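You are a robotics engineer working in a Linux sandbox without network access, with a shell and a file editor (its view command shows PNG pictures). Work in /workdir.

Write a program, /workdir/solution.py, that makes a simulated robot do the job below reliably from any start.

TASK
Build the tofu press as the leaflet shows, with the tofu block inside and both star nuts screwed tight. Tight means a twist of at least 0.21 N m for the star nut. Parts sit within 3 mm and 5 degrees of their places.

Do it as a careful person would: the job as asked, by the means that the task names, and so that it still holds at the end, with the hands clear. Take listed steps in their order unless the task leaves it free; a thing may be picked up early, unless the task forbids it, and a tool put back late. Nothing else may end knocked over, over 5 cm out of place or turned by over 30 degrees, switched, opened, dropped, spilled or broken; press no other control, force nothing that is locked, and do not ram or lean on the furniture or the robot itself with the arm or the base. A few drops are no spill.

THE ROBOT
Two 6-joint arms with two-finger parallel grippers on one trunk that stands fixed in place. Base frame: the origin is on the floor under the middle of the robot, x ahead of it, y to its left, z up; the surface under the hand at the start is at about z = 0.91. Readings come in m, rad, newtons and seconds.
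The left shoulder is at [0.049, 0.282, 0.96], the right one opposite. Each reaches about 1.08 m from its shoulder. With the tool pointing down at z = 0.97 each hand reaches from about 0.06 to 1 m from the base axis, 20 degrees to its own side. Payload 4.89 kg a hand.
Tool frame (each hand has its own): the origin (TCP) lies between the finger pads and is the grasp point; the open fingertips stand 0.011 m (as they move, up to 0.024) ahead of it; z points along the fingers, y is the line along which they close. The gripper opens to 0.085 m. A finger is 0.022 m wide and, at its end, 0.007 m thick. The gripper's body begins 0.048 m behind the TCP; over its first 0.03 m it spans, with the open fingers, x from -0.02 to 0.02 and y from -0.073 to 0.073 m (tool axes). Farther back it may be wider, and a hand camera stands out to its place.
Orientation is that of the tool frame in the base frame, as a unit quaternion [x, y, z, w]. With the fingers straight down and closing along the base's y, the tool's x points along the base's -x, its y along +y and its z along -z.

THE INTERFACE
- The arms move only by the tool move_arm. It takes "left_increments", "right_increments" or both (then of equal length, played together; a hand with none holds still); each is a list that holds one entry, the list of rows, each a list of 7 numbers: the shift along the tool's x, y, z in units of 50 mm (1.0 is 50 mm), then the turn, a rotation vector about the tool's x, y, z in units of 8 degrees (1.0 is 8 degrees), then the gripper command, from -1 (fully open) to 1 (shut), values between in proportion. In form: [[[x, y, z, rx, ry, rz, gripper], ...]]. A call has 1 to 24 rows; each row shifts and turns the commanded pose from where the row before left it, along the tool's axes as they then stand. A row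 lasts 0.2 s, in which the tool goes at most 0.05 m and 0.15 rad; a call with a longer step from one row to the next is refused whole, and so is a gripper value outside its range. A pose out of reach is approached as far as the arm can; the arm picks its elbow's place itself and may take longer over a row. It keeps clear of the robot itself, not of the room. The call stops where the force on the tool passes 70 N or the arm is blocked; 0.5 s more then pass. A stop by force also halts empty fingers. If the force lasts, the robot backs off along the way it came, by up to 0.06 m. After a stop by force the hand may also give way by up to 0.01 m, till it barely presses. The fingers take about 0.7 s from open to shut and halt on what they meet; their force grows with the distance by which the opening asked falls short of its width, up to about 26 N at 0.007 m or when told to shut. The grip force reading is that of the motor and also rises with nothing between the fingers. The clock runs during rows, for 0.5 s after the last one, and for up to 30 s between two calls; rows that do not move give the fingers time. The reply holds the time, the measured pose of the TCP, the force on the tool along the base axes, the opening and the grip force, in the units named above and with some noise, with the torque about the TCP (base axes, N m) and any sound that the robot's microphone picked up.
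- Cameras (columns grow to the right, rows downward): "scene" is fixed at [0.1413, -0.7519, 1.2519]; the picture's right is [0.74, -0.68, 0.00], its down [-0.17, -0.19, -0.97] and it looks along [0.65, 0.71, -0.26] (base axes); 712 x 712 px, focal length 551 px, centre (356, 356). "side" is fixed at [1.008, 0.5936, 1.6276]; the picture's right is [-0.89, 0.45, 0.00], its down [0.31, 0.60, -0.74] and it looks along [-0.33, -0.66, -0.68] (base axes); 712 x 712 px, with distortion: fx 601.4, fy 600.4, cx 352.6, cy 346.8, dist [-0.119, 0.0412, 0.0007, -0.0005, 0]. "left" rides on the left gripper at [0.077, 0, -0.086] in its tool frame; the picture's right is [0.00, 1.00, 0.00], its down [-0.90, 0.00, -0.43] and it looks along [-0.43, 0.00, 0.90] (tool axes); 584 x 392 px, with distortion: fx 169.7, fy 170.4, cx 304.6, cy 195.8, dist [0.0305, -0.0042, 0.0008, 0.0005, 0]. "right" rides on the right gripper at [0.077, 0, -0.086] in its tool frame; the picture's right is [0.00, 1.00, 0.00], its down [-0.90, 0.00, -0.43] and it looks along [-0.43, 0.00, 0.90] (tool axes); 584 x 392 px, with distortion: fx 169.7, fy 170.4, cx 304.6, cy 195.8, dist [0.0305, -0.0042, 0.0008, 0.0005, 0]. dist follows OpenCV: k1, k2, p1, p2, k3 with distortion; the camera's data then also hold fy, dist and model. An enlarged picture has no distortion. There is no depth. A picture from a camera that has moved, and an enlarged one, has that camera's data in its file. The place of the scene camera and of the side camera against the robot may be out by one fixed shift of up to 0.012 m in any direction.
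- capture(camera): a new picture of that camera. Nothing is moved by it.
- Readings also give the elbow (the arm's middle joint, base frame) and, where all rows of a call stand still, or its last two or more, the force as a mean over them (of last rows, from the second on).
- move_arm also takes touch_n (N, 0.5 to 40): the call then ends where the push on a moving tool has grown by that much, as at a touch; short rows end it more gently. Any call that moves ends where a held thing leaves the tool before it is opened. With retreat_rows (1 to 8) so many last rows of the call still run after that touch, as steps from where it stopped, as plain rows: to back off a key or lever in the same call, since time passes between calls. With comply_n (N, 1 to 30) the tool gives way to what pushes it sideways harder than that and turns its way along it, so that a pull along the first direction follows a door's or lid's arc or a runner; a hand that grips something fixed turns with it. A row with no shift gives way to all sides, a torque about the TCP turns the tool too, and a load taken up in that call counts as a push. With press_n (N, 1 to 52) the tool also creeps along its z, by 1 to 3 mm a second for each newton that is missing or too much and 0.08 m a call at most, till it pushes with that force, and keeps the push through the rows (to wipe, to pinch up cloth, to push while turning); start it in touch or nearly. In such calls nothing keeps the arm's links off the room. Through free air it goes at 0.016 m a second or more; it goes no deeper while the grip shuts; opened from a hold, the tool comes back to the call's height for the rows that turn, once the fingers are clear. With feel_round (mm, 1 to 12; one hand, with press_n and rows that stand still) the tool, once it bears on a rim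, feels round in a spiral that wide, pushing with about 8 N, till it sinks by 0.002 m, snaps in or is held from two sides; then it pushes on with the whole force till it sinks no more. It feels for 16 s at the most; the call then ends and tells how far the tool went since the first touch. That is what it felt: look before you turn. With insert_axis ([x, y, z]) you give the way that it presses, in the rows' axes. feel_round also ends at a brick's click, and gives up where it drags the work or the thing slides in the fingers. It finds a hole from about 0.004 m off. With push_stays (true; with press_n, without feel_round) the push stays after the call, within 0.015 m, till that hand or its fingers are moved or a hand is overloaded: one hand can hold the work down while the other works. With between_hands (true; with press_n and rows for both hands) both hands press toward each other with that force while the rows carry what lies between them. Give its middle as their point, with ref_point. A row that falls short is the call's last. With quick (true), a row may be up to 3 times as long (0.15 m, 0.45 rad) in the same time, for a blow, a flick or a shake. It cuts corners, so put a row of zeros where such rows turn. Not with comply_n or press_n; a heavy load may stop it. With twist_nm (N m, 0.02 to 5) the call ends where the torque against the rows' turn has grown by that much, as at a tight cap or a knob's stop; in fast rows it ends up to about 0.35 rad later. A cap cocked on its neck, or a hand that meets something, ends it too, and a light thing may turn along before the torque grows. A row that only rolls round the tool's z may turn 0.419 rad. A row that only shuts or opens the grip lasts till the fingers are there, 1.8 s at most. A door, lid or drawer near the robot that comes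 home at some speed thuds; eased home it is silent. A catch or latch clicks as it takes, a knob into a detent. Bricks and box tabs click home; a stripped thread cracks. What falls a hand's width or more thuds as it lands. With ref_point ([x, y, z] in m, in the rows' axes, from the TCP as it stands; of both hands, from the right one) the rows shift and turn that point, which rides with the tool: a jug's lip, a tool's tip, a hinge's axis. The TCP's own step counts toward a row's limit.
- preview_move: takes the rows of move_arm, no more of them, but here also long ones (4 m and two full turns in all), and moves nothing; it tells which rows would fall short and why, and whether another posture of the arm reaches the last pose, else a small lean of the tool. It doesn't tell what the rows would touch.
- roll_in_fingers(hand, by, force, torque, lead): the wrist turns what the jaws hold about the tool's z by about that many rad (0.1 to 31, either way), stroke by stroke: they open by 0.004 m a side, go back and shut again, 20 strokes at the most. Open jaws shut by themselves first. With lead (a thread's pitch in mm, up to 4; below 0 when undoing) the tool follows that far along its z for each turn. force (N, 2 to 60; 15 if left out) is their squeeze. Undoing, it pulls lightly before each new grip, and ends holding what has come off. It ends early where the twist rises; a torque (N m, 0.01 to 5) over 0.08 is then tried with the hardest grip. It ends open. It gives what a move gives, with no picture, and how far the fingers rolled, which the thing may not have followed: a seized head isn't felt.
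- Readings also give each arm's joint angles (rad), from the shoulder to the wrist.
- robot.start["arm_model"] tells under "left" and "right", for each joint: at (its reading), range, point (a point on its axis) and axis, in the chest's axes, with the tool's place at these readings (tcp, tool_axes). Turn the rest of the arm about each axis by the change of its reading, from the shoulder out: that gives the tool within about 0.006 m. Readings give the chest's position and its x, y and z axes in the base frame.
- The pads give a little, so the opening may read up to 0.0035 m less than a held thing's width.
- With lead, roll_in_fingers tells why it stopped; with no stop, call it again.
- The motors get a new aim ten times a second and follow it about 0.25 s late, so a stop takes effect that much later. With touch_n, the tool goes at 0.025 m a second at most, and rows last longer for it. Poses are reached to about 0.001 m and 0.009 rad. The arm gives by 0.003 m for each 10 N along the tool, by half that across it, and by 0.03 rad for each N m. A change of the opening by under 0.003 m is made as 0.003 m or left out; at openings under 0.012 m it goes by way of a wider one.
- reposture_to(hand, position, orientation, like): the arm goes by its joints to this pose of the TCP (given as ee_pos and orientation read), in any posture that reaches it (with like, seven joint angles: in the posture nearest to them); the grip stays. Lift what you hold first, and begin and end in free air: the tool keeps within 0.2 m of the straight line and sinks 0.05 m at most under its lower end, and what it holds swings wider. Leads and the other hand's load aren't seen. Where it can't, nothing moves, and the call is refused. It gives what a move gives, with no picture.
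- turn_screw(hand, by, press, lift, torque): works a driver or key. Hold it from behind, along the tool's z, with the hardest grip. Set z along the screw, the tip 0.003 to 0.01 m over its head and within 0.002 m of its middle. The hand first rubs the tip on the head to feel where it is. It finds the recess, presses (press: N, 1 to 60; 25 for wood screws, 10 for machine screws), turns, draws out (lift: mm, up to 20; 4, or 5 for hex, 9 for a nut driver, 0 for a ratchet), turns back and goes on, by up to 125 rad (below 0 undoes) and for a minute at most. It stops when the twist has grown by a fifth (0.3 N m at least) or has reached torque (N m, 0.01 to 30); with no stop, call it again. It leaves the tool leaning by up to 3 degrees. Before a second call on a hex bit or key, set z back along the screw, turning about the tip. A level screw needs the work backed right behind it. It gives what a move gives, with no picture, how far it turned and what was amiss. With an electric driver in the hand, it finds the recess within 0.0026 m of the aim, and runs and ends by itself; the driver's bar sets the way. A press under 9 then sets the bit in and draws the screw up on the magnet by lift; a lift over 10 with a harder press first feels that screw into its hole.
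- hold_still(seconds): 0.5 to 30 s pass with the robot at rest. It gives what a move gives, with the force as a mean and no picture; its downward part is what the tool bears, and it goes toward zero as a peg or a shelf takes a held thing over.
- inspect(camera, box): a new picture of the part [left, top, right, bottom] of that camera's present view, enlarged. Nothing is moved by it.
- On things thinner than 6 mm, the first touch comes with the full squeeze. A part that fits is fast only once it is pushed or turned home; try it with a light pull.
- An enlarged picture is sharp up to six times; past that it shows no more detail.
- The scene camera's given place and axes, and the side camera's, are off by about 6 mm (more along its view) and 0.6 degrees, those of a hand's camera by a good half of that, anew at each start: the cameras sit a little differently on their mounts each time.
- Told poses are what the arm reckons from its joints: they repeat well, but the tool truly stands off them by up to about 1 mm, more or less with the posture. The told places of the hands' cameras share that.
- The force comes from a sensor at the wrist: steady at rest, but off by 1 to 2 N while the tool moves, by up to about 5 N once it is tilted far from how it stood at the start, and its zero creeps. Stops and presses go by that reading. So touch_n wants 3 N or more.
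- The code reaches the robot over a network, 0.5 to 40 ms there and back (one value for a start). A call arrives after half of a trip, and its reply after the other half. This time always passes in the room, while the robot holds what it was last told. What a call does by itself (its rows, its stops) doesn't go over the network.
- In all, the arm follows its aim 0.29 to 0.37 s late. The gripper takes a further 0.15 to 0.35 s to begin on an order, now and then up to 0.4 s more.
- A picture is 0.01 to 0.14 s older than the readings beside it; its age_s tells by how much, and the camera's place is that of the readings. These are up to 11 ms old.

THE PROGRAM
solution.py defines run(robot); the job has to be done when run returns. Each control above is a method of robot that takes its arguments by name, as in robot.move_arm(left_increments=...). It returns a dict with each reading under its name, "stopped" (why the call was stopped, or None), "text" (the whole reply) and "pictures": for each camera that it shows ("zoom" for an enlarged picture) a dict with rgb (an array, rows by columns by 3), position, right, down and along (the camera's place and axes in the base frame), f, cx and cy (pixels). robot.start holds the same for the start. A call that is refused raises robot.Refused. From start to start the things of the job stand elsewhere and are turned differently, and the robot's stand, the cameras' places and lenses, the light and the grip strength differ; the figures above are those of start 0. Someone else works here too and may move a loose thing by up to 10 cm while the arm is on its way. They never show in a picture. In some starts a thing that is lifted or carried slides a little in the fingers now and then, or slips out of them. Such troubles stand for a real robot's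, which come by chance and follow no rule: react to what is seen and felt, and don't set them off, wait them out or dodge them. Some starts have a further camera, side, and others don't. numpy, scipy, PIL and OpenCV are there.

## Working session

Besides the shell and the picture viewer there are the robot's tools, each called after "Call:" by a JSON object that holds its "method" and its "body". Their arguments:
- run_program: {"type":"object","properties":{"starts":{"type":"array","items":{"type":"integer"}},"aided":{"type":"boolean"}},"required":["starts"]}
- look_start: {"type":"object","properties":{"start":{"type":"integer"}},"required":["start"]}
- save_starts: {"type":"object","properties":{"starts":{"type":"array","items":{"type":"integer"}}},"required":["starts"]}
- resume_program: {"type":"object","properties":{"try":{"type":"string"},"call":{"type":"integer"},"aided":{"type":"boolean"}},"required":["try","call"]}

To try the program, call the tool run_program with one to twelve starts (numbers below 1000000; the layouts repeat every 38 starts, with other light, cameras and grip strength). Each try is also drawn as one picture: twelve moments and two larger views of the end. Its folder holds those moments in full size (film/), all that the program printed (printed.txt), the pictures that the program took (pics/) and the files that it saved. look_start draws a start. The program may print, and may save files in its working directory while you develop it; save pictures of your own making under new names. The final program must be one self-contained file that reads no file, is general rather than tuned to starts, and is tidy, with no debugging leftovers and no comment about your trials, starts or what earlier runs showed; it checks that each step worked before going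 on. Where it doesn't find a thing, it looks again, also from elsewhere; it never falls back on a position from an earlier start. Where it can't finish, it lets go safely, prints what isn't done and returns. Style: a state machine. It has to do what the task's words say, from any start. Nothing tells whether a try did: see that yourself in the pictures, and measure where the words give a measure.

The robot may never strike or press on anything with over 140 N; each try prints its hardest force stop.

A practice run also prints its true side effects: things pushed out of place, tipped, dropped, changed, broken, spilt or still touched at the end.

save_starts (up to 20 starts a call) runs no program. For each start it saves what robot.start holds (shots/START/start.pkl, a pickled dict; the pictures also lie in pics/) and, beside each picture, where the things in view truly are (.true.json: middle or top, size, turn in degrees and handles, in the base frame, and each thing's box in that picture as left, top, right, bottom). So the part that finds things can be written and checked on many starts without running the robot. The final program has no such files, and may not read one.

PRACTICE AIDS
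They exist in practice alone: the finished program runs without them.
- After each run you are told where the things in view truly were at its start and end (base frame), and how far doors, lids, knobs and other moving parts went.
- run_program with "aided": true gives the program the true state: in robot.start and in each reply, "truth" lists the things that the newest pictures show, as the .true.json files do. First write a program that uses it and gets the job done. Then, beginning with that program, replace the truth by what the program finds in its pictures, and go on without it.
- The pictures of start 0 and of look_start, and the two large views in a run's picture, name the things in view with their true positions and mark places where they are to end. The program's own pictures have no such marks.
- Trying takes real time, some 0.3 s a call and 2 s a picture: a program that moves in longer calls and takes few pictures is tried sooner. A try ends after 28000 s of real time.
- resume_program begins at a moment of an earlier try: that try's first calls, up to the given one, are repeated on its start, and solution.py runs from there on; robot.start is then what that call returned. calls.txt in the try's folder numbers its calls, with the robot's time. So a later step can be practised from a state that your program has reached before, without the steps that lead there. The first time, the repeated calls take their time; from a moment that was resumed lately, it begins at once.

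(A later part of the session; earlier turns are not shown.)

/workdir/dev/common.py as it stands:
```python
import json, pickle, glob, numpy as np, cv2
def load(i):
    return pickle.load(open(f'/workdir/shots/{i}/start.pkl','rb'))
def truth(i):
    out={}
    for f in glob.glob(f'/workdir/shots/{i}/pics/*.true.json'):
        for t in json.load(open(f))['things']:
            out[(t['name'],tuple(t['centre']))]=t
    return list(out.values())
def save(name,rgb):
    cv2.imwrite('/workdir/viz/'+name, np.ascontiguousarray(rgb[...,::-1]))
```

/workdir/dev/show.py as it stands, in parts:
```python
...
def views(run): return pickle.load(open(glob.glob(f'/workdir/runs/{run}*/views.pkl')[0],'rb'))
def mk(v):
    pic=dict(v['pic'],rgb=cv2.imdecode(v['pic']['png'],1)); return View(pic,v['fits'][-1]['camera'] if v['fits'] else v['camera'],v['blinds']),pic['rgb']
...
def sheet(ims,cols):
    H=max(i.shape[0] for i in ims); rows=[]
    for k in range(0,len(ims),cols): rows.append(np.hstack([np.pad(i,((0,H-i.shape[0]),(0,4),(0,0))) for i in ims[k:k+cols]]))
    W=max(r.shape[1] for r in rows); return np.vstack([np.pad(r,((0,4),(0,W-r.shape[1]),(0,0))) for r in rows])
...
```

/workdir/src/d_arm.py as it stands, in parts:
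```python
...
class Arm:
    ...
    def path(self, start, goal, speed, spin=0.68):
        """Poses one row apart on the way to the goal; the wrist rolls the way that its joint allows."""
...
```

View /workdir/viz/m.png

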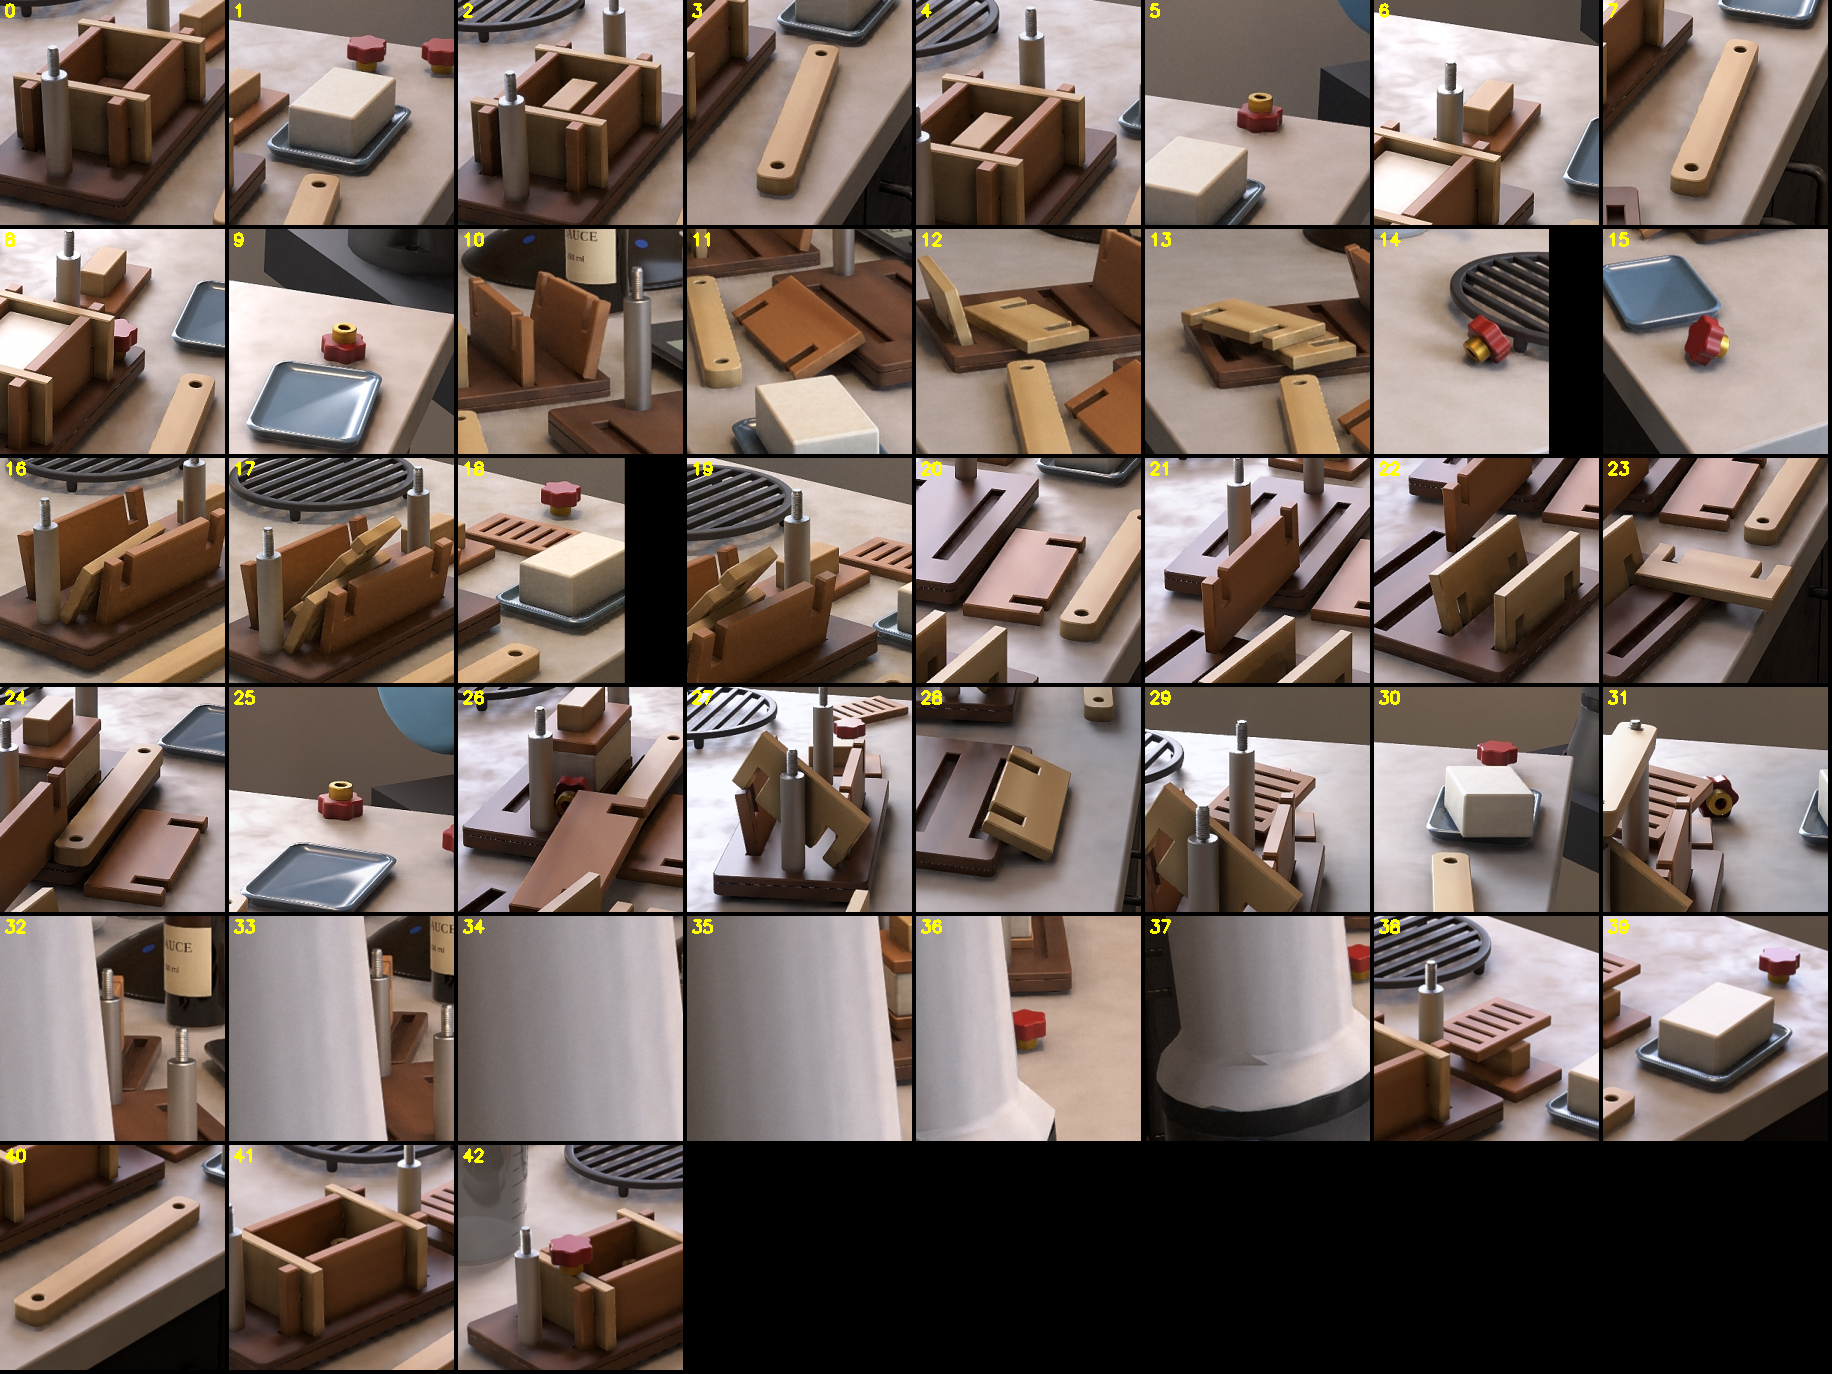

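```bash
cd /workdir && python dev/sumlog.py 026 | cut -c1-700; awk '/== PLAN step 4/,0' runs/026_start13/log.txt | grep -v -E "truth|align" | cut -c1-190 | head -75
```

```text
026_start10 0l | 1l | 2l | 3l | 4l x0 chk0.00 | 5l x0 chk0.00 | 6l x0 chk0.00 | 7l x0 chk0.00 | 8l x0 chk0.00 | 9l x0 chk0.00  end real 500 cpu 24
026_start11 0l | 1l | 2l | 3l | 4l | 5l | 6l x0 chk0.00 | 7l x0 chk0.00 | 8l x0 chk0.00 | 9l x0 chk0.00  end real 494 cpu 29
026_start12 0r x0 chk0.00 | 1l x0 chk0.00 | 2l x0 chk0.00 | 3l x0 chk0.00 | 4l w0.36 held0.44 {[112] check: the drain grid does not sit in its place} | 5l | 6l | 7l x0 chk0.00 {[168] fetch: the fingers met something on the way to the bar} | 8l x0 chk0.00 | 9l x0 chk0.00  end real 440 cpu 20
026_start13 0l hand(1,-6,-1°) | 1l hand(1,-3,-1°) | 2l x0 chk0.00 | 3l x0 chk0.00 | 4l x0 chk0.00 {[96] plan: no way to take the drain grid} | 5l x0 chk0.00 | 6l x0 chk0.00 | 7l w0.33 chk0.00 {[157] insert: the press is not where it was} | 8l x0 chk0.00 {[165] fetch: stopped in row 5 (left hand): the force on the tool passed its limit at 70 N (the readings are fr} | 9l x0 w0.31 chk0.00 {[179] carry: the press is not where it was}  end real 436 cpu 25
026_start16 0r x0 chk0.00 | 1l x0 chk0.00 | 2l x0 chk0.00 | 3l x0 chk0.00 | 4l | 5l | 6l | 7l x0 chk0.00 | 8l x0 chk0.00 | 9l x0 chk0.00  end real 448 cpu 20
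026_start17 0r | 1r | 2r x0 chk0.00 | 3r x0 chk0.00 | 4r x0 chk0.00 | 5r x0 chk0.00 | 6r x0 chk0.00 {[142] fetch: the lid is not where it was} | 7r x6 hand(2,4,-24°) al0.54 w0.43 held0.53 chk0.00 {[215] insert: the bar does not go in} | 8r x0 chk0.00 | 9r x0 w0.47 chk0.00  end real 547 cpu 34
026_start20 0l x0 chk0.00 {PULL} | 1l x0 chk0.00 | 2l x0 chk0.00 | 3l x0 chk0.00 {[81] fetch: the short board is not where it was} | 4l al0.41 | 5l al0.39 | 6l al0.35 | 7l x0 chk0.00 | 8l x0 chk0.00 {PULL} {PULL} {PULL} {PULL} {PULL} | 9l x0 chk0.00  end real 591 cpu 57
026_start26 0l hand(2,-5,-1°) | 1l | 2l | 3l hand(-6,-3,3°) | 4l x0 chk0.00 | 5l x0 chk0.00 | 6l x0 chk0.00 {[152] fetch: the lid is not where it was} | 7l x0 chk0.00 | 8l x0 chk0.00 | 9l x0 chk0.00  end real 452 cpu 24
[96] == PLAN step 4 left sim 184.2 real 246 cpu 16
[96] PRINT plan: no way to take the drain grid
[97]      grip 90.7 gap 0.0847 0.1
[98] == PLAN step 5 left sim 192.2 real 257 cpu 21
[98]    plan tofu left cost 1.9 tool [ 0.   0.  41.8] tilt 0 seat [ 0.  0. 29.]
[98] == FETCH step 5 left sim 192.2 real 257 cpu 21
[101]      v33 locate tofu r12 sup 0.66 seen 1.00 d [-2.45 -2.22  0.   -0.    0.   -1.01] 
[103]      feel False short [-0.27  0.14  0.9 ] F [ 0.9 -0.2 -0.2] M [0.03 0.14 0.01]
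[104]    ! move_arm stopped in row 1 (left hand): the held thing left the tool; the commanded pose is now the measured one {} lF [0.8, -0.2, -0.1] gap 0.0464
[104]      grip 44.5 gap 0.0464 1.6
[116] == PLAN step 6 left sim 225.8 real 296 cpu 21
[116]    plan lid left cost 2.7 tool [ 0.    0.   39.26] tilt 0 seat [ 0.  0. 62.]
[116] == FETCH step 6 left sim 225.8 real 297 cpu 22
[119]      v38 locate lid r12 sup 0.74 seen 0.95 d [-2.23 -1.85  0.   -0.    0.   -1.6 ] 
[121]      feel False short [ 0.27 -0.14 -0.16] F [ 0.5  0.  -0.3] M [0.   0.08 0.  ]
[122]      grip 0.0 gap 0.022 33.7
[125]    ! move_arm None {'heard': 'thud'} lF [0.7, -0.4, -0.5] gap 0.0258
[134] == PLAN step 7 left sim 256.3 real 332 cpu 22
[134]    plan bar left cost 0.0 tool [ 0.    0.   27.53] tilt 0 seat [ 0.  0. 94.]
[134] == FETCH step 7 left sim 256.3 real 332 cpu 22
[137]      v43 locate bar r12 sup 0.61 seen 1.00 d [-3.44 -2.2   0.    0.    0.   -1.68] 
[139]      v44 locate bar r12 sup 0.60 seen 1.00 d [-0.13  0.37  0.   -0.    0.   -0.08] 
[141]      feel False short [ 0.53 -0.1   0.17] F [ 0.4  0.4 -0.3] M [-0.06  0.08  0.  ]
[142]      grip 0.0 gap 0.0258 33.9
[144] == CARRY step 7 left sim 272.4 real 353 cpu 22
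[147]      v45 watch base r10 sup 0.50 seen 0.57 d [-0.58 -1.1   0.38 -0.01 -0.01  0.06] 
[147]      v45+46 observe bar r1 sup 0.55 seen 0.80 d [-0.14  1.02  0.41 -0.05  0.32 -1.31] 
[147]      v45+46 observe bar r10 sup 0.67 seen 0.79 d [-0.27  1.    0.9  -0.33 -0.03 -1.35] 
[147]      part in seat [-0.04  0.88 66.82 -0.29  0.26 -1.62] in hand [-0.68  1.    0.63 -0.33  0.14 -1.35]
[147] == INSERT step 7 left sim 276.4 real 362 cpu 23
[149]      feel False short [-0.14 -0.53  0.62] F [ 0.9 -0.1 -0.6] M [0.01 0.14 0.01]
[151]      v47 watch base r3 sup 0.39 seen 0.60 d [-0.12  0.7   0.81  0.03 -0.   -0.12] 
[151]      v47+48 observe bar r1 sup 0.64 seen 0.79 d [ 0.45  1.04 -0.27 -0.41 -0.13 -1.33] 
[151]      v47+48 observe bar r10 sup 0.63 seen 0.79 d [ 0.44  1.04 -0.27 -0.42 -0.15 -1.33] 
[151]      part in seat [ 0.13 -0.9  23.43 -0.15 -0.21 -0.03] in hand [-0.22  1.04  0.37 -0.41  0.01 -1.33]
[154]      settle 3 calls, miss [[-0.1, 0.39, 0.24], [-0.06, 0.35, 0.1]]
[155]      feel False short [-0.04 -0.17 -0.09] F [ 0.8 -0.1 -0.3] M [0.07 0.1  0.02]
[157]      v49 watch base r2 sup 0.33 seen 0.59 d [ 0.22 -0.24  0.12 -0.    0.    0.13] 
[157] PRINT insert: the press is not where it was
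[158]      grip 31.8 gap 0.0319 0.1
[159] == PLAN step 8 left sim 292.1 real 387 cpu 23
[159]    plan star nut left cost 4.0 tool [-0.   -0.   32.77] tilt 0 seat [ 86.   0. 108.]
[159] == FETCH step 8 left sim 292.1 real 388 cpu 24
[161]      v51 locate star nut r12 sup 0.74 seen 1.00 d [ 0.14 -3.99 -0.    0.    0.   -0.84] 
[163]      feel False short [ 0.41 -0.08 -0.17] F [ 1.1 -0.5 -0.2] M [0.07 0.17 0.01]
[164]      grip 0.0 gap 0.03 33.3
[165]    ! move_arm stopped in row 5 (left hand): the force on the tool passed its limit at 70 N (the readings are from after the stop); the commanded pose is now the measured one {'stops so
[165] PRINT fetch: stopped in row 5 (left hand): the force on the tool passed its limit at 70 N (the readings are from after the stop); the commanded pose is now the measured one
[166]    ! move_arm None {'stops so far': '1, the hardest at 70 N'} lF [0.5, 0.3, 0.4] gap 0.0061
[166]      grip 6.0 gap 0.0061 0.3
[167]    ! move_arm None {'stops so far': '1, the hardest at 70 N'} lF [0.8, -0.3, -1.2] gap 0.0061
[167] == PLAN step 9 left sim 308.5 real 405 cpu 24
[167]    plan star nut left cost 0.2 tool [ 0.    0.   32.77] tilt 0 seat [ 86.   0. 108.]
[167] == FETCH step 9 left sim 308.5 real 405 cpu 24
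[168]    ! move_arm None {'stops so far': '1, the hardest at 70 N'} lF [0.6, -0.3, -0.7] gap 0.0475
[169]    ! move_arm None {'stops so far': '1, the hardest at 70 N'} lF [1.2, -0.3, -0.3] gap 0.0475
[170]      v52 locate star nut r12 sup 0.77 seen 1.00 d [-2.73 -1.63 -0.    0.   -0.   -0.67] 
[171]    ! move_arm None {'stops so far': '1, the hardest at 70 N'} lF [1.0, 0.2, -0.1] gap 0.0475
[172]    ! move_arm None {'stops so far': '1, the hardest at 70 N'} lF [0.4, -0.1, -0.2] gap 0.0475
[172]      feel False short [ 0.01  0.41 -0.17] F [ 0.4 -0.1 -0.2] M [0.02 0.08 0.01]
[173]    ! move_arm None {'stops so far': '1, the hardest at 70 N'} lF [0.6, -0.2, 0.1] gap 0.03
[173]      grip 0.0 gap 0.03 33.5
[174]    ! move_arm None {'stops so far': '1, the hardest at 70 N'} lF [0.8, 0.6, -1.3] gap 0.03
[175]    ! move_arm None {'stops so far': '1, the hardest at 70 N'} lF [0.7, -0.3, -0.5] gap 0.03
[175] == CARRY step 9 left sim 322.9 real 421 cpu 24
[176]    ! move_arm None {'stops so far': '1, the hardest at 70 N'} lF [0.9, -0.6, -1.1] gap 0.03
[177]    ! move_arm None {'stops so far': '1, the hardest at 70 N'} lF [0.3, -0.1, -0.8] gap 0.03
[179]      v53 watch base r10 sup 0.31 seen 0.94 d [-0.28  0.44 -0.79  0.02  0.05  0.2 ] 
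[179] PRINT carry: the press is not where it was
[180]    ! move_arm None {'stops so far': '1, the hardest at 70 N'} lF [0.4, 0.2, -0.8] gap 0.0357
[180]      grip 36.0 gap 0.0357 0.1
[181]    ! move_arm None {'stops so far': '1, the hardest at 70 N'} lF [1.2, -0.6, -1.2] gap 0.0357
[181] end real 436 cpu 25
```

View /workdir/runs/026_start13/film.png

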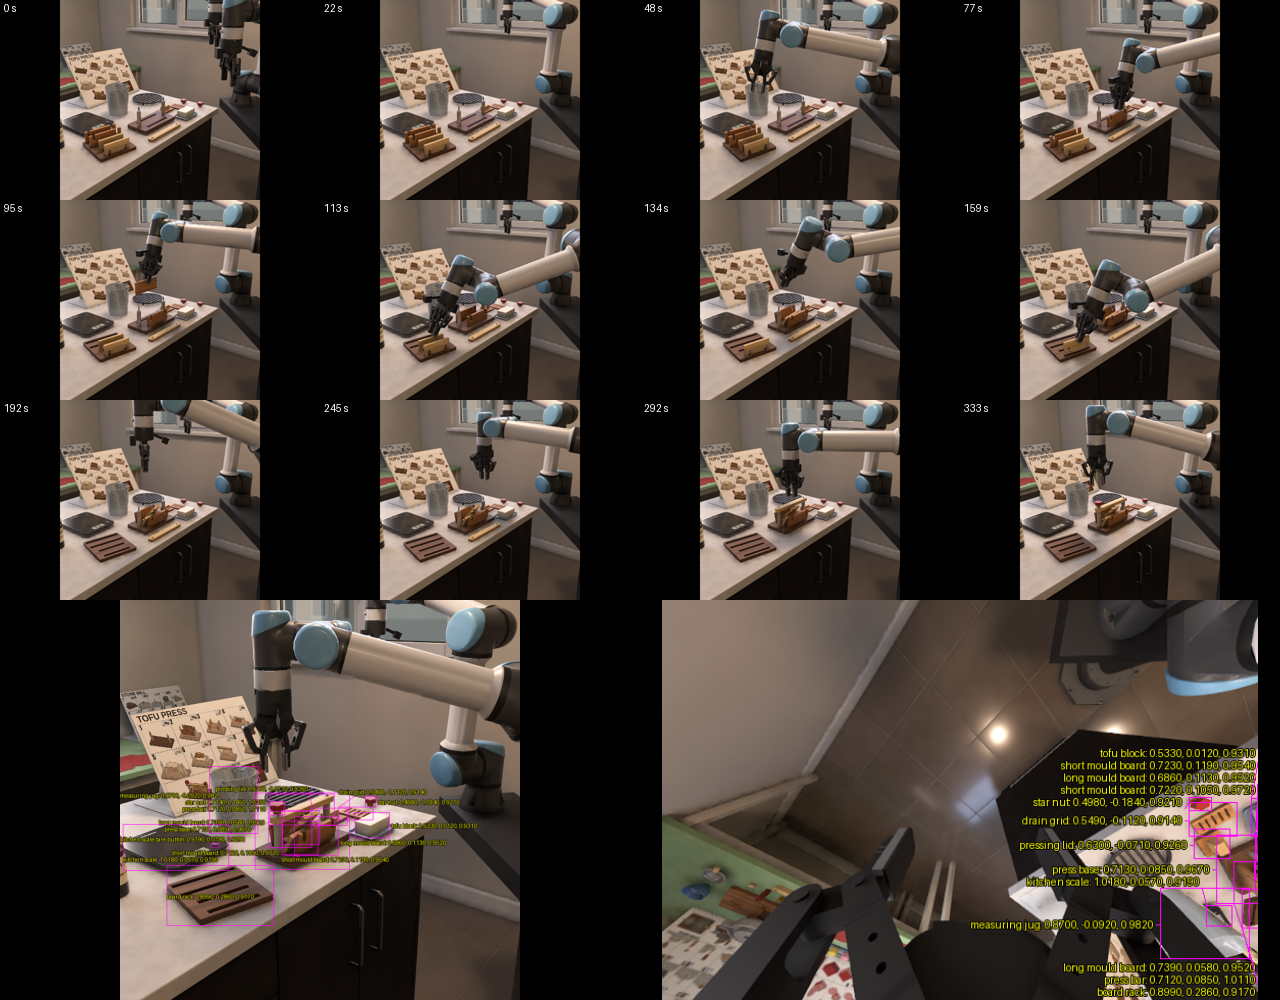

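```bash
cd /workdir && grep -E "^\[16[45]\]" runs/026_start13/log.txt | cut -c1-420; sed -n '101,110p;163,166p' runs/026_start13/calls.txt | paste - - - - ; grep -h -A1 "grip 44.5" runs/02[56]_*/log.txt | grep grip; python - <<'E'
import sys; sys.path[:0]=['/workdir/src','/workdir/dev']
from show import *
V=views('026_start13')
save('m.png',sheet([mk(V[n])[1] for n in(33,34,51,37)],4))
E
```

```text
[164]      grip 0.0 gap 0.03 33.3
[165]    ! move_arm stopped in row 5 (left hand): the force on the tool passed its limit at 70 N (the readings are from after the stop); the commanded pose is now the measured one {'stops so far': '1, the hardest at 70 N'} lF [0.5, -0.5, -0.3] gap 0.0
[165] PRINT fetch: stopped in row 5 (left hand): the force on the tool passed its limit at 70 N (the readings are from after the stop); the commanded pose is now the measured one
101 199.2 s inspect	102 200.2 s move_arm	103 202.1 s move_arm	104 204.3 s move_arm
105 206.7 s move_arm	106 207.6 s move_arm	107 212.3 s move_arm	108 213.6 s move_arm
109 215.3 s move_arm	110 221.1 s move_arm	163 300.8 s move_arm	164 302.8 s move_arm
165 305.0 s move_arm	166 306.6 s move_arm		
[137]      grip 44.5 gap 0.0452 3.4
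[141]      grip 44.5 gap 0.0456 2.8
[142]      grip 44.5 gap 0.0462 3.5
[142]      grip 44.5 gap 0.0456 3.4
[138]      grip 44.5 gap 0.0453 2.8
[122]      grip 44.5 gap 0.0451 3.3
[104]      grip 44.5 gap 0.0464 1.6
[112]      grip 44.5 gap 0.0455 3.1
[128]      grip 44.5 gap 0.0458 3.1
[110]      grip 44.5 gap 0.0451 3.4
[138]      grip 44.5 gap 0.0452 3.4
```

View /workdir/viz/m.png

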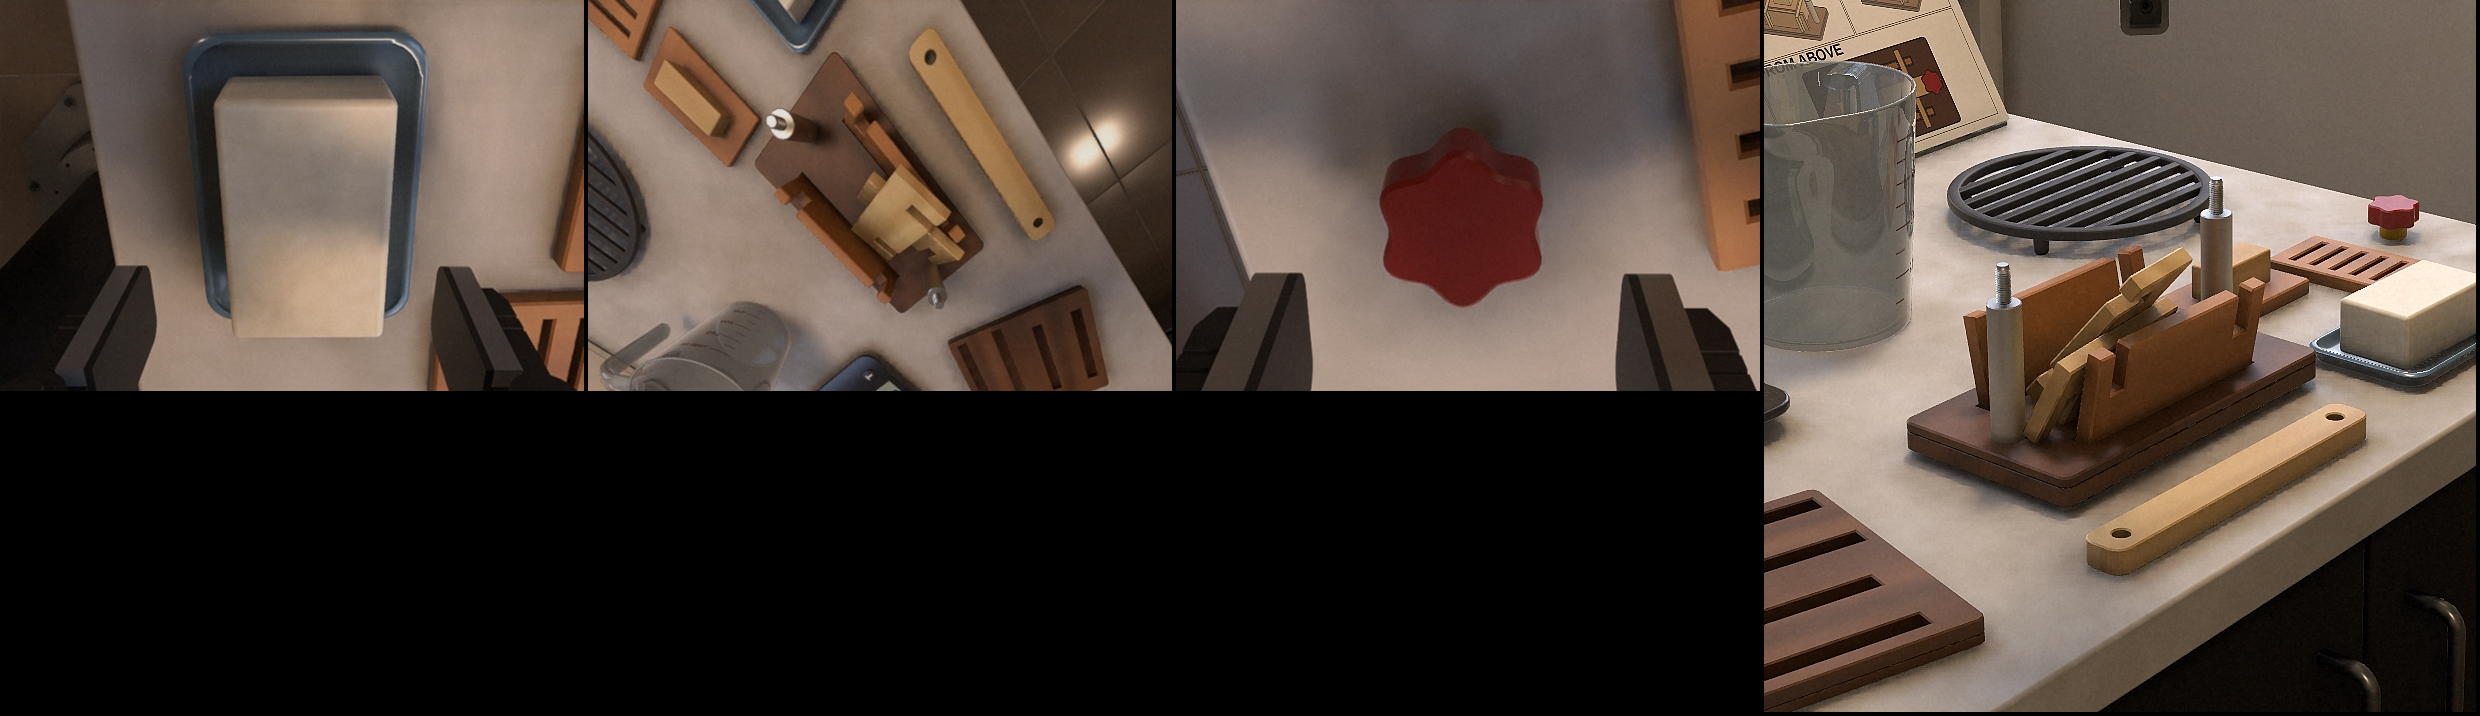

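```bash
cd /workdir && cat > solution.py <<'E'
def run(robot):
    r=robot.move_arm(left_increments=[[[0,0,0,0,0,0,1-2*44.5/85]]])
    print(r['text'][:900])
    z=robot.inspect(camera='left',box=[150,100,450,392])
    print(z.keys())
    r=robot.hold_still(seconds=1); print(r['left_finger_gap'],r['left_gripper_force'],r['left_contact_force'])
E
```

```text
(no output)
```

Call:
{"method": "resume_program", "body": {"try": "026_start13", "call": 103, "aided": true}}

```text
start 13: the program ran to its end; ended at 206 s after 3 calls; force stops 0; side effects: tp tofu broken; tp tofu is still touched; picture: runs/027_start13/film.png
truly, at the start (base frame, m): press base middle [0.713, 0.085, 0.967], turned -136.0 degrees; long mould board middle [0.913, 0.264, 0.943], turned -148.0 degrees; short mould board middle [0.867, 0.339, 0.94], turned -148.0 degrees; long mould board middle [0.936, 0.227, 0.943], turned -148.0 degrees; short mould board middle [0.89, 0.302, 0.94], turned -148.0 degrees; drain grid middle [0.549, -0.112, 0.914], turned -43.0 degrees; tofu block middle [0.534, 0.011, 0.931], turned -135.0 degrees; pressing lid middle [0.629, -0.071, 0.926], turned -135.0 degrees; press bar middle [0.664, 0.19, 0.917], turned -136.0 degrees; star nut middle [0.508, -0.177, 0.921], turned -87.0 degrees; star nut middle [0.428, -0.116, 0.921], turned 131.0 degrees; tofu dish middle [0.534, 0.011, 0.915], turned -135.0 degrees
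truly, at the end (base frame, m): press base middle [0.713, 0.085, 0.967], turned -136.0 degrees; long mould board middle [0.739, 0.057, 0.952], turned -136.0 degrees; short mould board middle [0.718, 0.105, 0.972], turned 141.0 degrees; long mould board middle [0.686, 0.113, 0.952], turned -136.0 degrees; short mould board middle [0.724, 0.119, 0.954], turned 52.0 degrees; drain grid middle [0.549, -0.112, 0.914], turned -43.0 degrees; tofu block middle [0.533, 0.012, 0.931], turned -137.0 degrees; pressing lid middle [0.629, -0.071, 0.926], turned -135.0 degrees; press bar middle [0.664, 0.19, 0.917], turned -136.0 degrees; star nut middle [0.508, -0.177, 0.921], turned -87.0 degrees; star nut middle [0.428, -0.116, 0.921], turned 131.0 degrees; tofu dish middle [0.534, 0.011, 0.915], turned -135.0 degrees; trivet middle [0.707, -0.254, 0.919], turned -135.0 degrees; measuring jug middle [0.87, -0.092, 0.982], turned -105.0 degrees; kitchen scale tare button middle [0.919, 0.079, 0.929], slid to -0.0 (shut 0.0, open 0.002)
truly, parts that move: kitchen scale tare button slides from 0 (shut) to 2 (open) mm: -0 at the start, -0 to -0 on the way, -0 at the end
time_s: 204.3
left_ee_pos: [0.5324, 0.0116, 0.9567]
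left_orientation: [0.929, 0.37, 0.0, -0.001]
left_contact_force: [0.8, -0.2, -0.1]
left_mean force: [0.6, 0.11, 1.62]
left_wrist_torque: [0.02, 0.1, 0.01]
left_finger_gap: 0.0464
left_gripper_force: 0.8
left_joint angles: [0.497, 0.365, 0.0, 1.621, 1.986, 1.574, -1.887]
left_elbow: [0.19, 0.3409, 1.3571]
right_ee_pos: [0.3702, -0.7603, 1.2497]
right_orientation: [-0.001, 1.0, 0.002, -0.001]
right_contact_force: [-0.5, -0.6, 0.3]
right_mean force: [-0.54, -0.52, 0.07]
right_wrist_torque: [0.09, -0.07, 0.01]
right_finger_gap: 0.0851
right_gripper_force: 0.0
right_joint angles: [-1.127, -0.082, 0.0, 1.372, 1.286, 1.571, -1.127]
right_elbow: [0.0509, -0.3859, 1.3842]
left joints allow a turn about the tool's z of: [1.047, -4.887]
chest position: [-0.0001, -0.0001, 0.9599]
chest axes: [[1.0, 0.0, 0.0], [0.0, 1.0, 0.0], [0.0, 0.0, 1.0]]
stopp
dict_keys(['stopped', 'text', '1.38 times; it has an f, cx and cy of its own', 'truth', 'pictures'])
0.0456 1.5 [0.4, -0.3, -1.0]
```

```bash
cd /workdir && grep -h "mount" runs/02[56]_*/log.txt | cut -c1-140; grep -E "calibrate|locate" runs/026_start13/log.txt | head -14 | cut -c1-130; cat > solution.py <<'E'
def run(robot):
    for o in (56,52.5,49,45.5):
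        r=robot.move_arm(left_increments=[[[0,0,0,0,0,0,1-2*o/85]]])
        print(o,r['time_s'],r['stopped'],r['left_finger_gap'],r['left_gripper_force'],r['left_contact_force'],r['left_mean force'],[(t['centre'],t['yaw']) for t in r['truth'] if t['name']=='tofu block'])
    for k in range(3):
        r=robot.move_arm(left_increments=[[[0,0,-.1,0,0,0,1-2*o/85]]*2])
        print(r['time_s'],r['stopped'],r['left_finger_gap'],r['left_gripper_force'],r['left_contact_force'],[(t['centre'],t['yaw']) for t in r['truth'] if t['name']=='tofu block'])
E
```

```text
[12]    mount right [ 1.26 -1.07 -0.42 -0.27  0.13  0.5 ] base [0.6407, 0.0208] 40.79941956244693
[13]    mount left [-4.17 -1.94  0.52  0.22  0.13  0.14] base [0.7504, 0.1556] 38.68351700795287
[12]    mount right [ 1.63  3.53 -0.35  0.03 -0.06  0.11] base [0.6094, -0.0142] 45.84103620819297
[12]    mount right [ 1.31 -0.23  2.99 -0.08 -0.12 -0.22] base [0.6259, 0.039] 45.70076664731814
[89]    mount left [-4.1  -0.02 -1.13 -0.1   0.12  0.11] base [0.6255, 0.0389] 46.05374643430733
[14]    mount left [ 2.5   0.67  0.33 -0.41 -0.01  0.05] base [0.7361, 0.0084] 46.32305624306527
[13]    mount left [0.48 4.43 7.22 0.07 0.04 0.07] base [0.6643, 0.0736] 38.23629944013279
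[13]    mount left [-2.11 -0.07  2.63  0.35 -0.19  0.82] base [0.711, 0.0826] 43.117637503556885
[13]    mount left [ 3.89  2.62 -9.02  0.31 -0.44  1.22] base [0.7122, 0.0851] 42.51123332363658
[13]    mount left [ 2.37  1.06  2.91  0.01 -0.07  0.32] base [0.669, -0.0117] 46.38833465448856
[20]    mount right [ 0.82 -4.31  7.57  0.24  0.01 -0.16] base [0.7249, -0.0882] 51.73182253405315
[15]    mount left [ 0.07 -1.07  4.84 -0.24  0.05 -0.2 ] base [0.7589, -0.0468] 48.18260044219598
[13]    mount left [ 3.84 -1.3  -2.71  0.05  0.09  0.13] base [0.7396, 0.0118] 41.95494514524814
[13]      v2 calibrate base r8 sup 0.38 seen 1.00 d [-1.38 -6.32 -3.1  -0.47  1.1  -0.35] 
[13]      v3 calibrate base r8 sup 0.69 seen 1.00 d [ 3.81  0.55 -8.58  0.13  0.05 -0.2 ] 
[13]      v4 calibrate base r8 sup 0.69 seen 1.00 d [12.26 -3.13 -9.03  0.17 -0.66 -0.2 ] 
[13]      v2 calibrate base r2 sup 0.48 seen 1.00 d [-2.61 -1.06 -0.25  0.22 -0.27  0.1 ] 
[13]      v3 calibrate base r2 sup 0.70 seen 1.00 d [ 0.03 -0.67 -0.25 -0.04  0.04 -0.01] 
[13]      v4 calibrate base r2 sup 0.71 seen 1.00 d [ 2.04  0.06 -0.94  0.11  0.11 -0.04] 
[13]      v2 calibrate base r1 sup 0.50 seen 1.00 d [ 1.67  0.01 -0.35 -0.47 -0.03  0.08] 
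[13]      v3 calibrate base r1 sup 0.70 seen 1.00 d [ 0.03 -0.4   0.21  0.06  0.07 -0.01] 
[13]      v4 calibrate base r1 sup 0.71 seen 1.00 d [ 0.41  0.15 -0.41  0.06  0.02 -0.04] 
[16]      v5 locate rack r12 sup 0.62 seen 0.82 d [ 1.19  2.32  0.   -0.   -0.   -1.48] 
[16]      v5 locate long board r3 sup 0.65 seen 1.00 d [ 0.06  0.28  0.   -0.    0.   -0.05] 
[38]      v14 locate rack r12 sup 0.63 seen 0.75 d [ 0.94 -0.93 -0.   -0.   -0.   -0.48] 
[38]      v14 locate long board r3 sup 0.69 seen 1.00 d [ 0.02  0.12 -0.   -0.    0.   -0.04] 
[60]      v23 locate rack r12 sup 0.54 seen 0.69 d [ 1.17 -1.97 -0.   -0.   -0.   -0.84] 
```

Call:
{"method": "resume_program", "body": {"try": "026_start13", "call": 103, "aided": true}}

```text
start 13: the program ran to its end; ended at 212 s after 7 calls; force stops 0; side effects: tp tofu is still touched; tp tofu does not stay where it was left; picture: runs/028_start13/film.png
truly, at the start (base frame, m): press base middle [0.713, 0.085, 0.967], turned -136.0 degrees; long mould board middle [0.913, 0.264, 0.943], turned -148.0 degrees; short mould board middle [0.867, 0.339, 0.94], turned -148.0 degrees; long mould board middle [0.936, 0.227, 0.943], turned -148.0 degrees; short mould board middle [0.89, 0.302, 0.94], turned -148.0 degrees; drain grid middle [0.549, -0.112, 0.914], turned -43.0 degrees; tofu block middle [0.534, 0.011, 0.931], turned -135.0 degrees; pressing lid middle [0.629, -0.071, 0.926], turned -135.0 degrees; press bar middle [0.664, 0.19, 0.917], turned -136.0 degrees; star nut middle [0.508, -0.177, 0.921], turned -87.0 degrees; star nut middle [0.428, -0.116, 0.921], turned 131.0 degrees; tofu dish middle [0.534, 0.011, 0.915], turned -135.0 degrees
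truly, at the end (base frame, m): press base middle [0.713, 0.085, 0.967], turned -136.0 degrees; long mould board middle [0.739, 0.057, 0.952], turned -136.0 degrees; short mould board middle [0.718, 0.105, 0.972], turned 141.0 degrees; long mould board middle [0.686, 0.113, 0.952], turned -136.0 degrees; short mould board middle [0.724, 0.119, 0.954], turned 52.0 degrees; drain grid middle [0.549, -0.112, 0.914], turned -43.0 degrees; tofu block middle [0.533, 0.012, 0.96], turned -137.0 degrees; pressing lid middle [0.629, -0.071, 0.926], turned -135.0 degrees; press bar middle [0.664, 0.19, 0.917], turned -136.0 degrees; star nut middle [0.508, -0.177, 0.921], turned -87.0 degrees; star nut middle [0.428, -0.116, 0.921], turned 131.0 degrees; tofu dish middle [0.534, 0.011, 0.915], turned -135.0 degrees; trivet middle [0.707, -0.254, 0.919], turned -135.0 degrees; measuring jug middle [0.87, -0.092, 0.982], turned -105.0 degrees; kitchen scale tare button middle [0.919, 0.079, 0.929], slid to -0.0 (shut 0.0, open 0.002)
truly, parts that move: kitchen scale tare button slides from 0 (shut) to 2 (open) mm: -0 at the start, -0 to -0 on the way, -0 at the end
56 203.4 None 0.0559 0.0 [0.8, -0.1, -0.1] [0.96, -0.01, -0.09] [([0.534, 0.011, 0.931], -135.0)]
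52.5 205.0 None 0.0528 0.4 [1.3, -0.1, -0.2] [1.14, -0.08, -0.04] [([0.533, 0.011, 0.931], -136.0)]
49 206.6 None 0.049 1.3 [1.0, 0.0, 0.2] [0.86, 0.0, 0.41] [([0.533, 0.012, 0.931], -136.0)]
45.5 208.3 stopped in row 1 (left hand): the held thing left the tool; the commanded pose is now the measured one 0.046 1.3 [1.2, -0.3, -0.7] [0.78, -0.02, 0.65] [([0.533, 0.012, 0.931], -136.0)]
209.4 None 0.0456 1.2 [0.7, -0.1, -1.9] [([0.533, 0.012, 0.94], -137.0)]
210.5 None 0.0456 0.7 [0.3, 0.2, -2.0] [([0.533, 0.012, 0.95], -137.0)]
211.6 None 0.0456 0.6 [0.2, -0.1, -1.9] [([0.533, 0.012, 0.96], -137.0)]
```

```bash
cd /workdir && python dev/show.py 026_start13 2 3 && cat > solution.py <<'E'
def run(robot):
    for k in range(8):
        r=robot.move_arm(left_increments=[[[0,0,-.04,0,0,0,1]]])
        print(r['time_s'],r['stopped'],r['left_ee_pos'],r['left_finger_gap'],r['left_gripper_force'],r['left_contact_force'],[(t['centre'],t['yaw'],t['tilt']) for t in r['truth'] if t['name']=='star nut' and t['centre'][0]>.47])
E
```

```text
(no output)
```

View /workdir/viz/m.png

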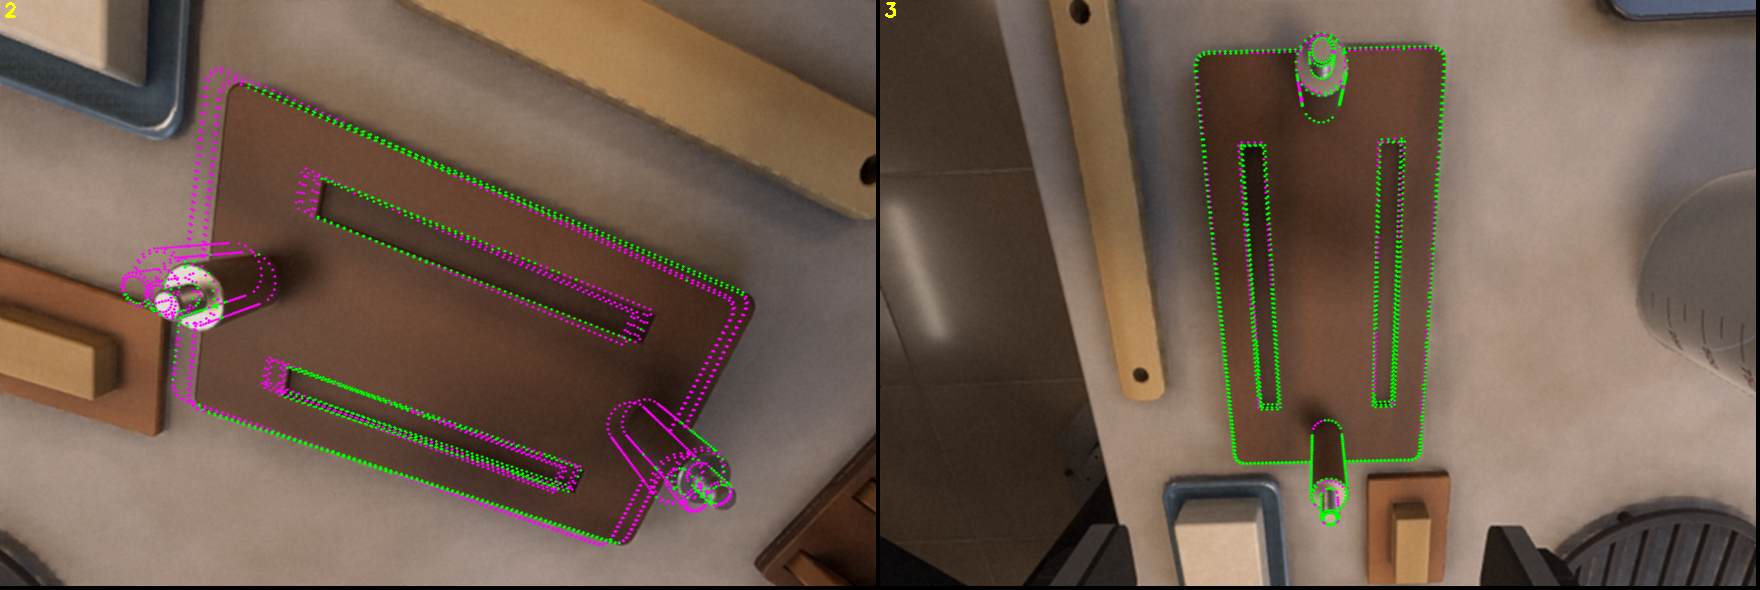

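Call:
{"method": "resume_program", "body": {"try": "026_start13", "call": 164, "aided": true}}

```text
start 13: the program ran to its end; ended at 310 s after 8 calls; force stops 0; side effects: tp tofu broken; tp nut0 is still touched; picture: runs/029_start13/film.png
truly, at the start (base frame, m): press base middle [0.713, 0.085, 0.967], turned -136.0 degrees; long mould board middle [0.913, 0.264, 0.943], turned -148.0 degrees; short mould board middle [0.867, 0.339, 0.94], turned -148.0 degrees; long mould board middle [0.936, 0.227, 0.943], turned -148.0 degrees; short mould board middle [0.89, 0.302, 0.94], turned -148.0 degrees; drain grid middle [0.549, -0.112, 0.914], turned -43.0 degrees; tofu block middle [0.534, 0.011, 0.931], turned -135.0 degrees; pressing lid middle [0.629, -0.071, 0.926], turned -135.0 degrees; press bar middle [0.664, 0.19, 0.917], turned -136.0 degrees; star nut middle [0.508, -0.177, 0.921], turned -87.0 degrees; star nut middle [0.428, -0.116, 0.921], turned 131.0 degrees; tofu dish middle [0.534, 0.011, 0.915], turned -135.0 degrees
truly, at the end (base frame, m): press base middle [0.713, 0.085, 0.967], turned -136.0 degrees; long mould board middle [0.739, 0.058, 0.952], turned -136.0 degrees; short mould board middle [0.722, 0.105, 0.972], turned 134.0 degrees; long mould board middle [0.686, 0.113, 0.952], turned -136.0 degrees; short mould board middle [0.723, 0.119, 0.954], turned 52.0 degrees; drain grid middle [0.549, -0.112, 0.914], turned -43.0 degrees; tofu block middle [0.533, 0.012, 0.931], turned -137.0 degrees; pressing lid middle [0.63, -0.071, 0.926], turned -134.0 degrees; press bar middle [0.712, 0.085, 1.011], turned -136.0 degrees; star nut middle [0.508, -0.177, 0.937], turned -87.0 degrees; star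 nut middle [0.428, -0.116, 0.921], turned 131.0 degrees; tofu dish middle [0.534, 0.011, 0.915], turned -135.0 degrees; trivet middle [0.707, -0.254, 0.919], turned -135.0 degrees; measuring jug middle [0.87, -0.092, 0.982], turned -105.0 degrees
truly, parts that move: kitchen scale tare button slides from 0 (shut) to 2 (open) mm: -0 at the start, -0 to -0 on the way, -0 at the end
303.7 None [0.5086, -0.1775, 0.9444] 0.03 34.1 [0.9, -0.2, -0.9] [([0.508, -0.177, 0.924], -87.0, 1)]
304.6 None [0.5081, -0.1774, 0.9467] 0.03 33.6 [0.6, -0.8, -1.0] [([0.508, -0.177, 0.926], -87.0, 1)]
305.5 None [0.5083, -0.1774, 0.9488] 0.03 33.9 [1.0, -0.1, -0.7] [([0.508, -0.177, 0.928], -87.0, 1)]
306.4 None [0.5084, -0.1773, 0.9506] 0.03 33.9 [1.1, -0.1, -0.7] [([0.508, -0.177, 0.93], -87.0, 1)]
307.3 None [0.5082, -0.1775, 0.9528] 0.03 34.2 [1.1, -0.3, -0.8] [([0.508, -0.177, 0.932], -87.0, 1)]
308.2 None [0.5083, -0.1774, 0.9544] 0.03 33.7 [0.3, -0.3, -1.7] [([0.508, -0.177, 0.933], -87.0, 1)]
309.1 None [0.5085, -0.1773, 0.9568] 0.03 33.6 [0.8, -0.7, -1.0] [([0.508, -0.177, 0.935], -87.0, 1)]
310.0 None [0.5084, -0.1773, 0.9585] 0.03 33.6 [0.5, -0.2, -0.4] [([0.508, -0.177, 0.937], -87.0, 1)]
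```

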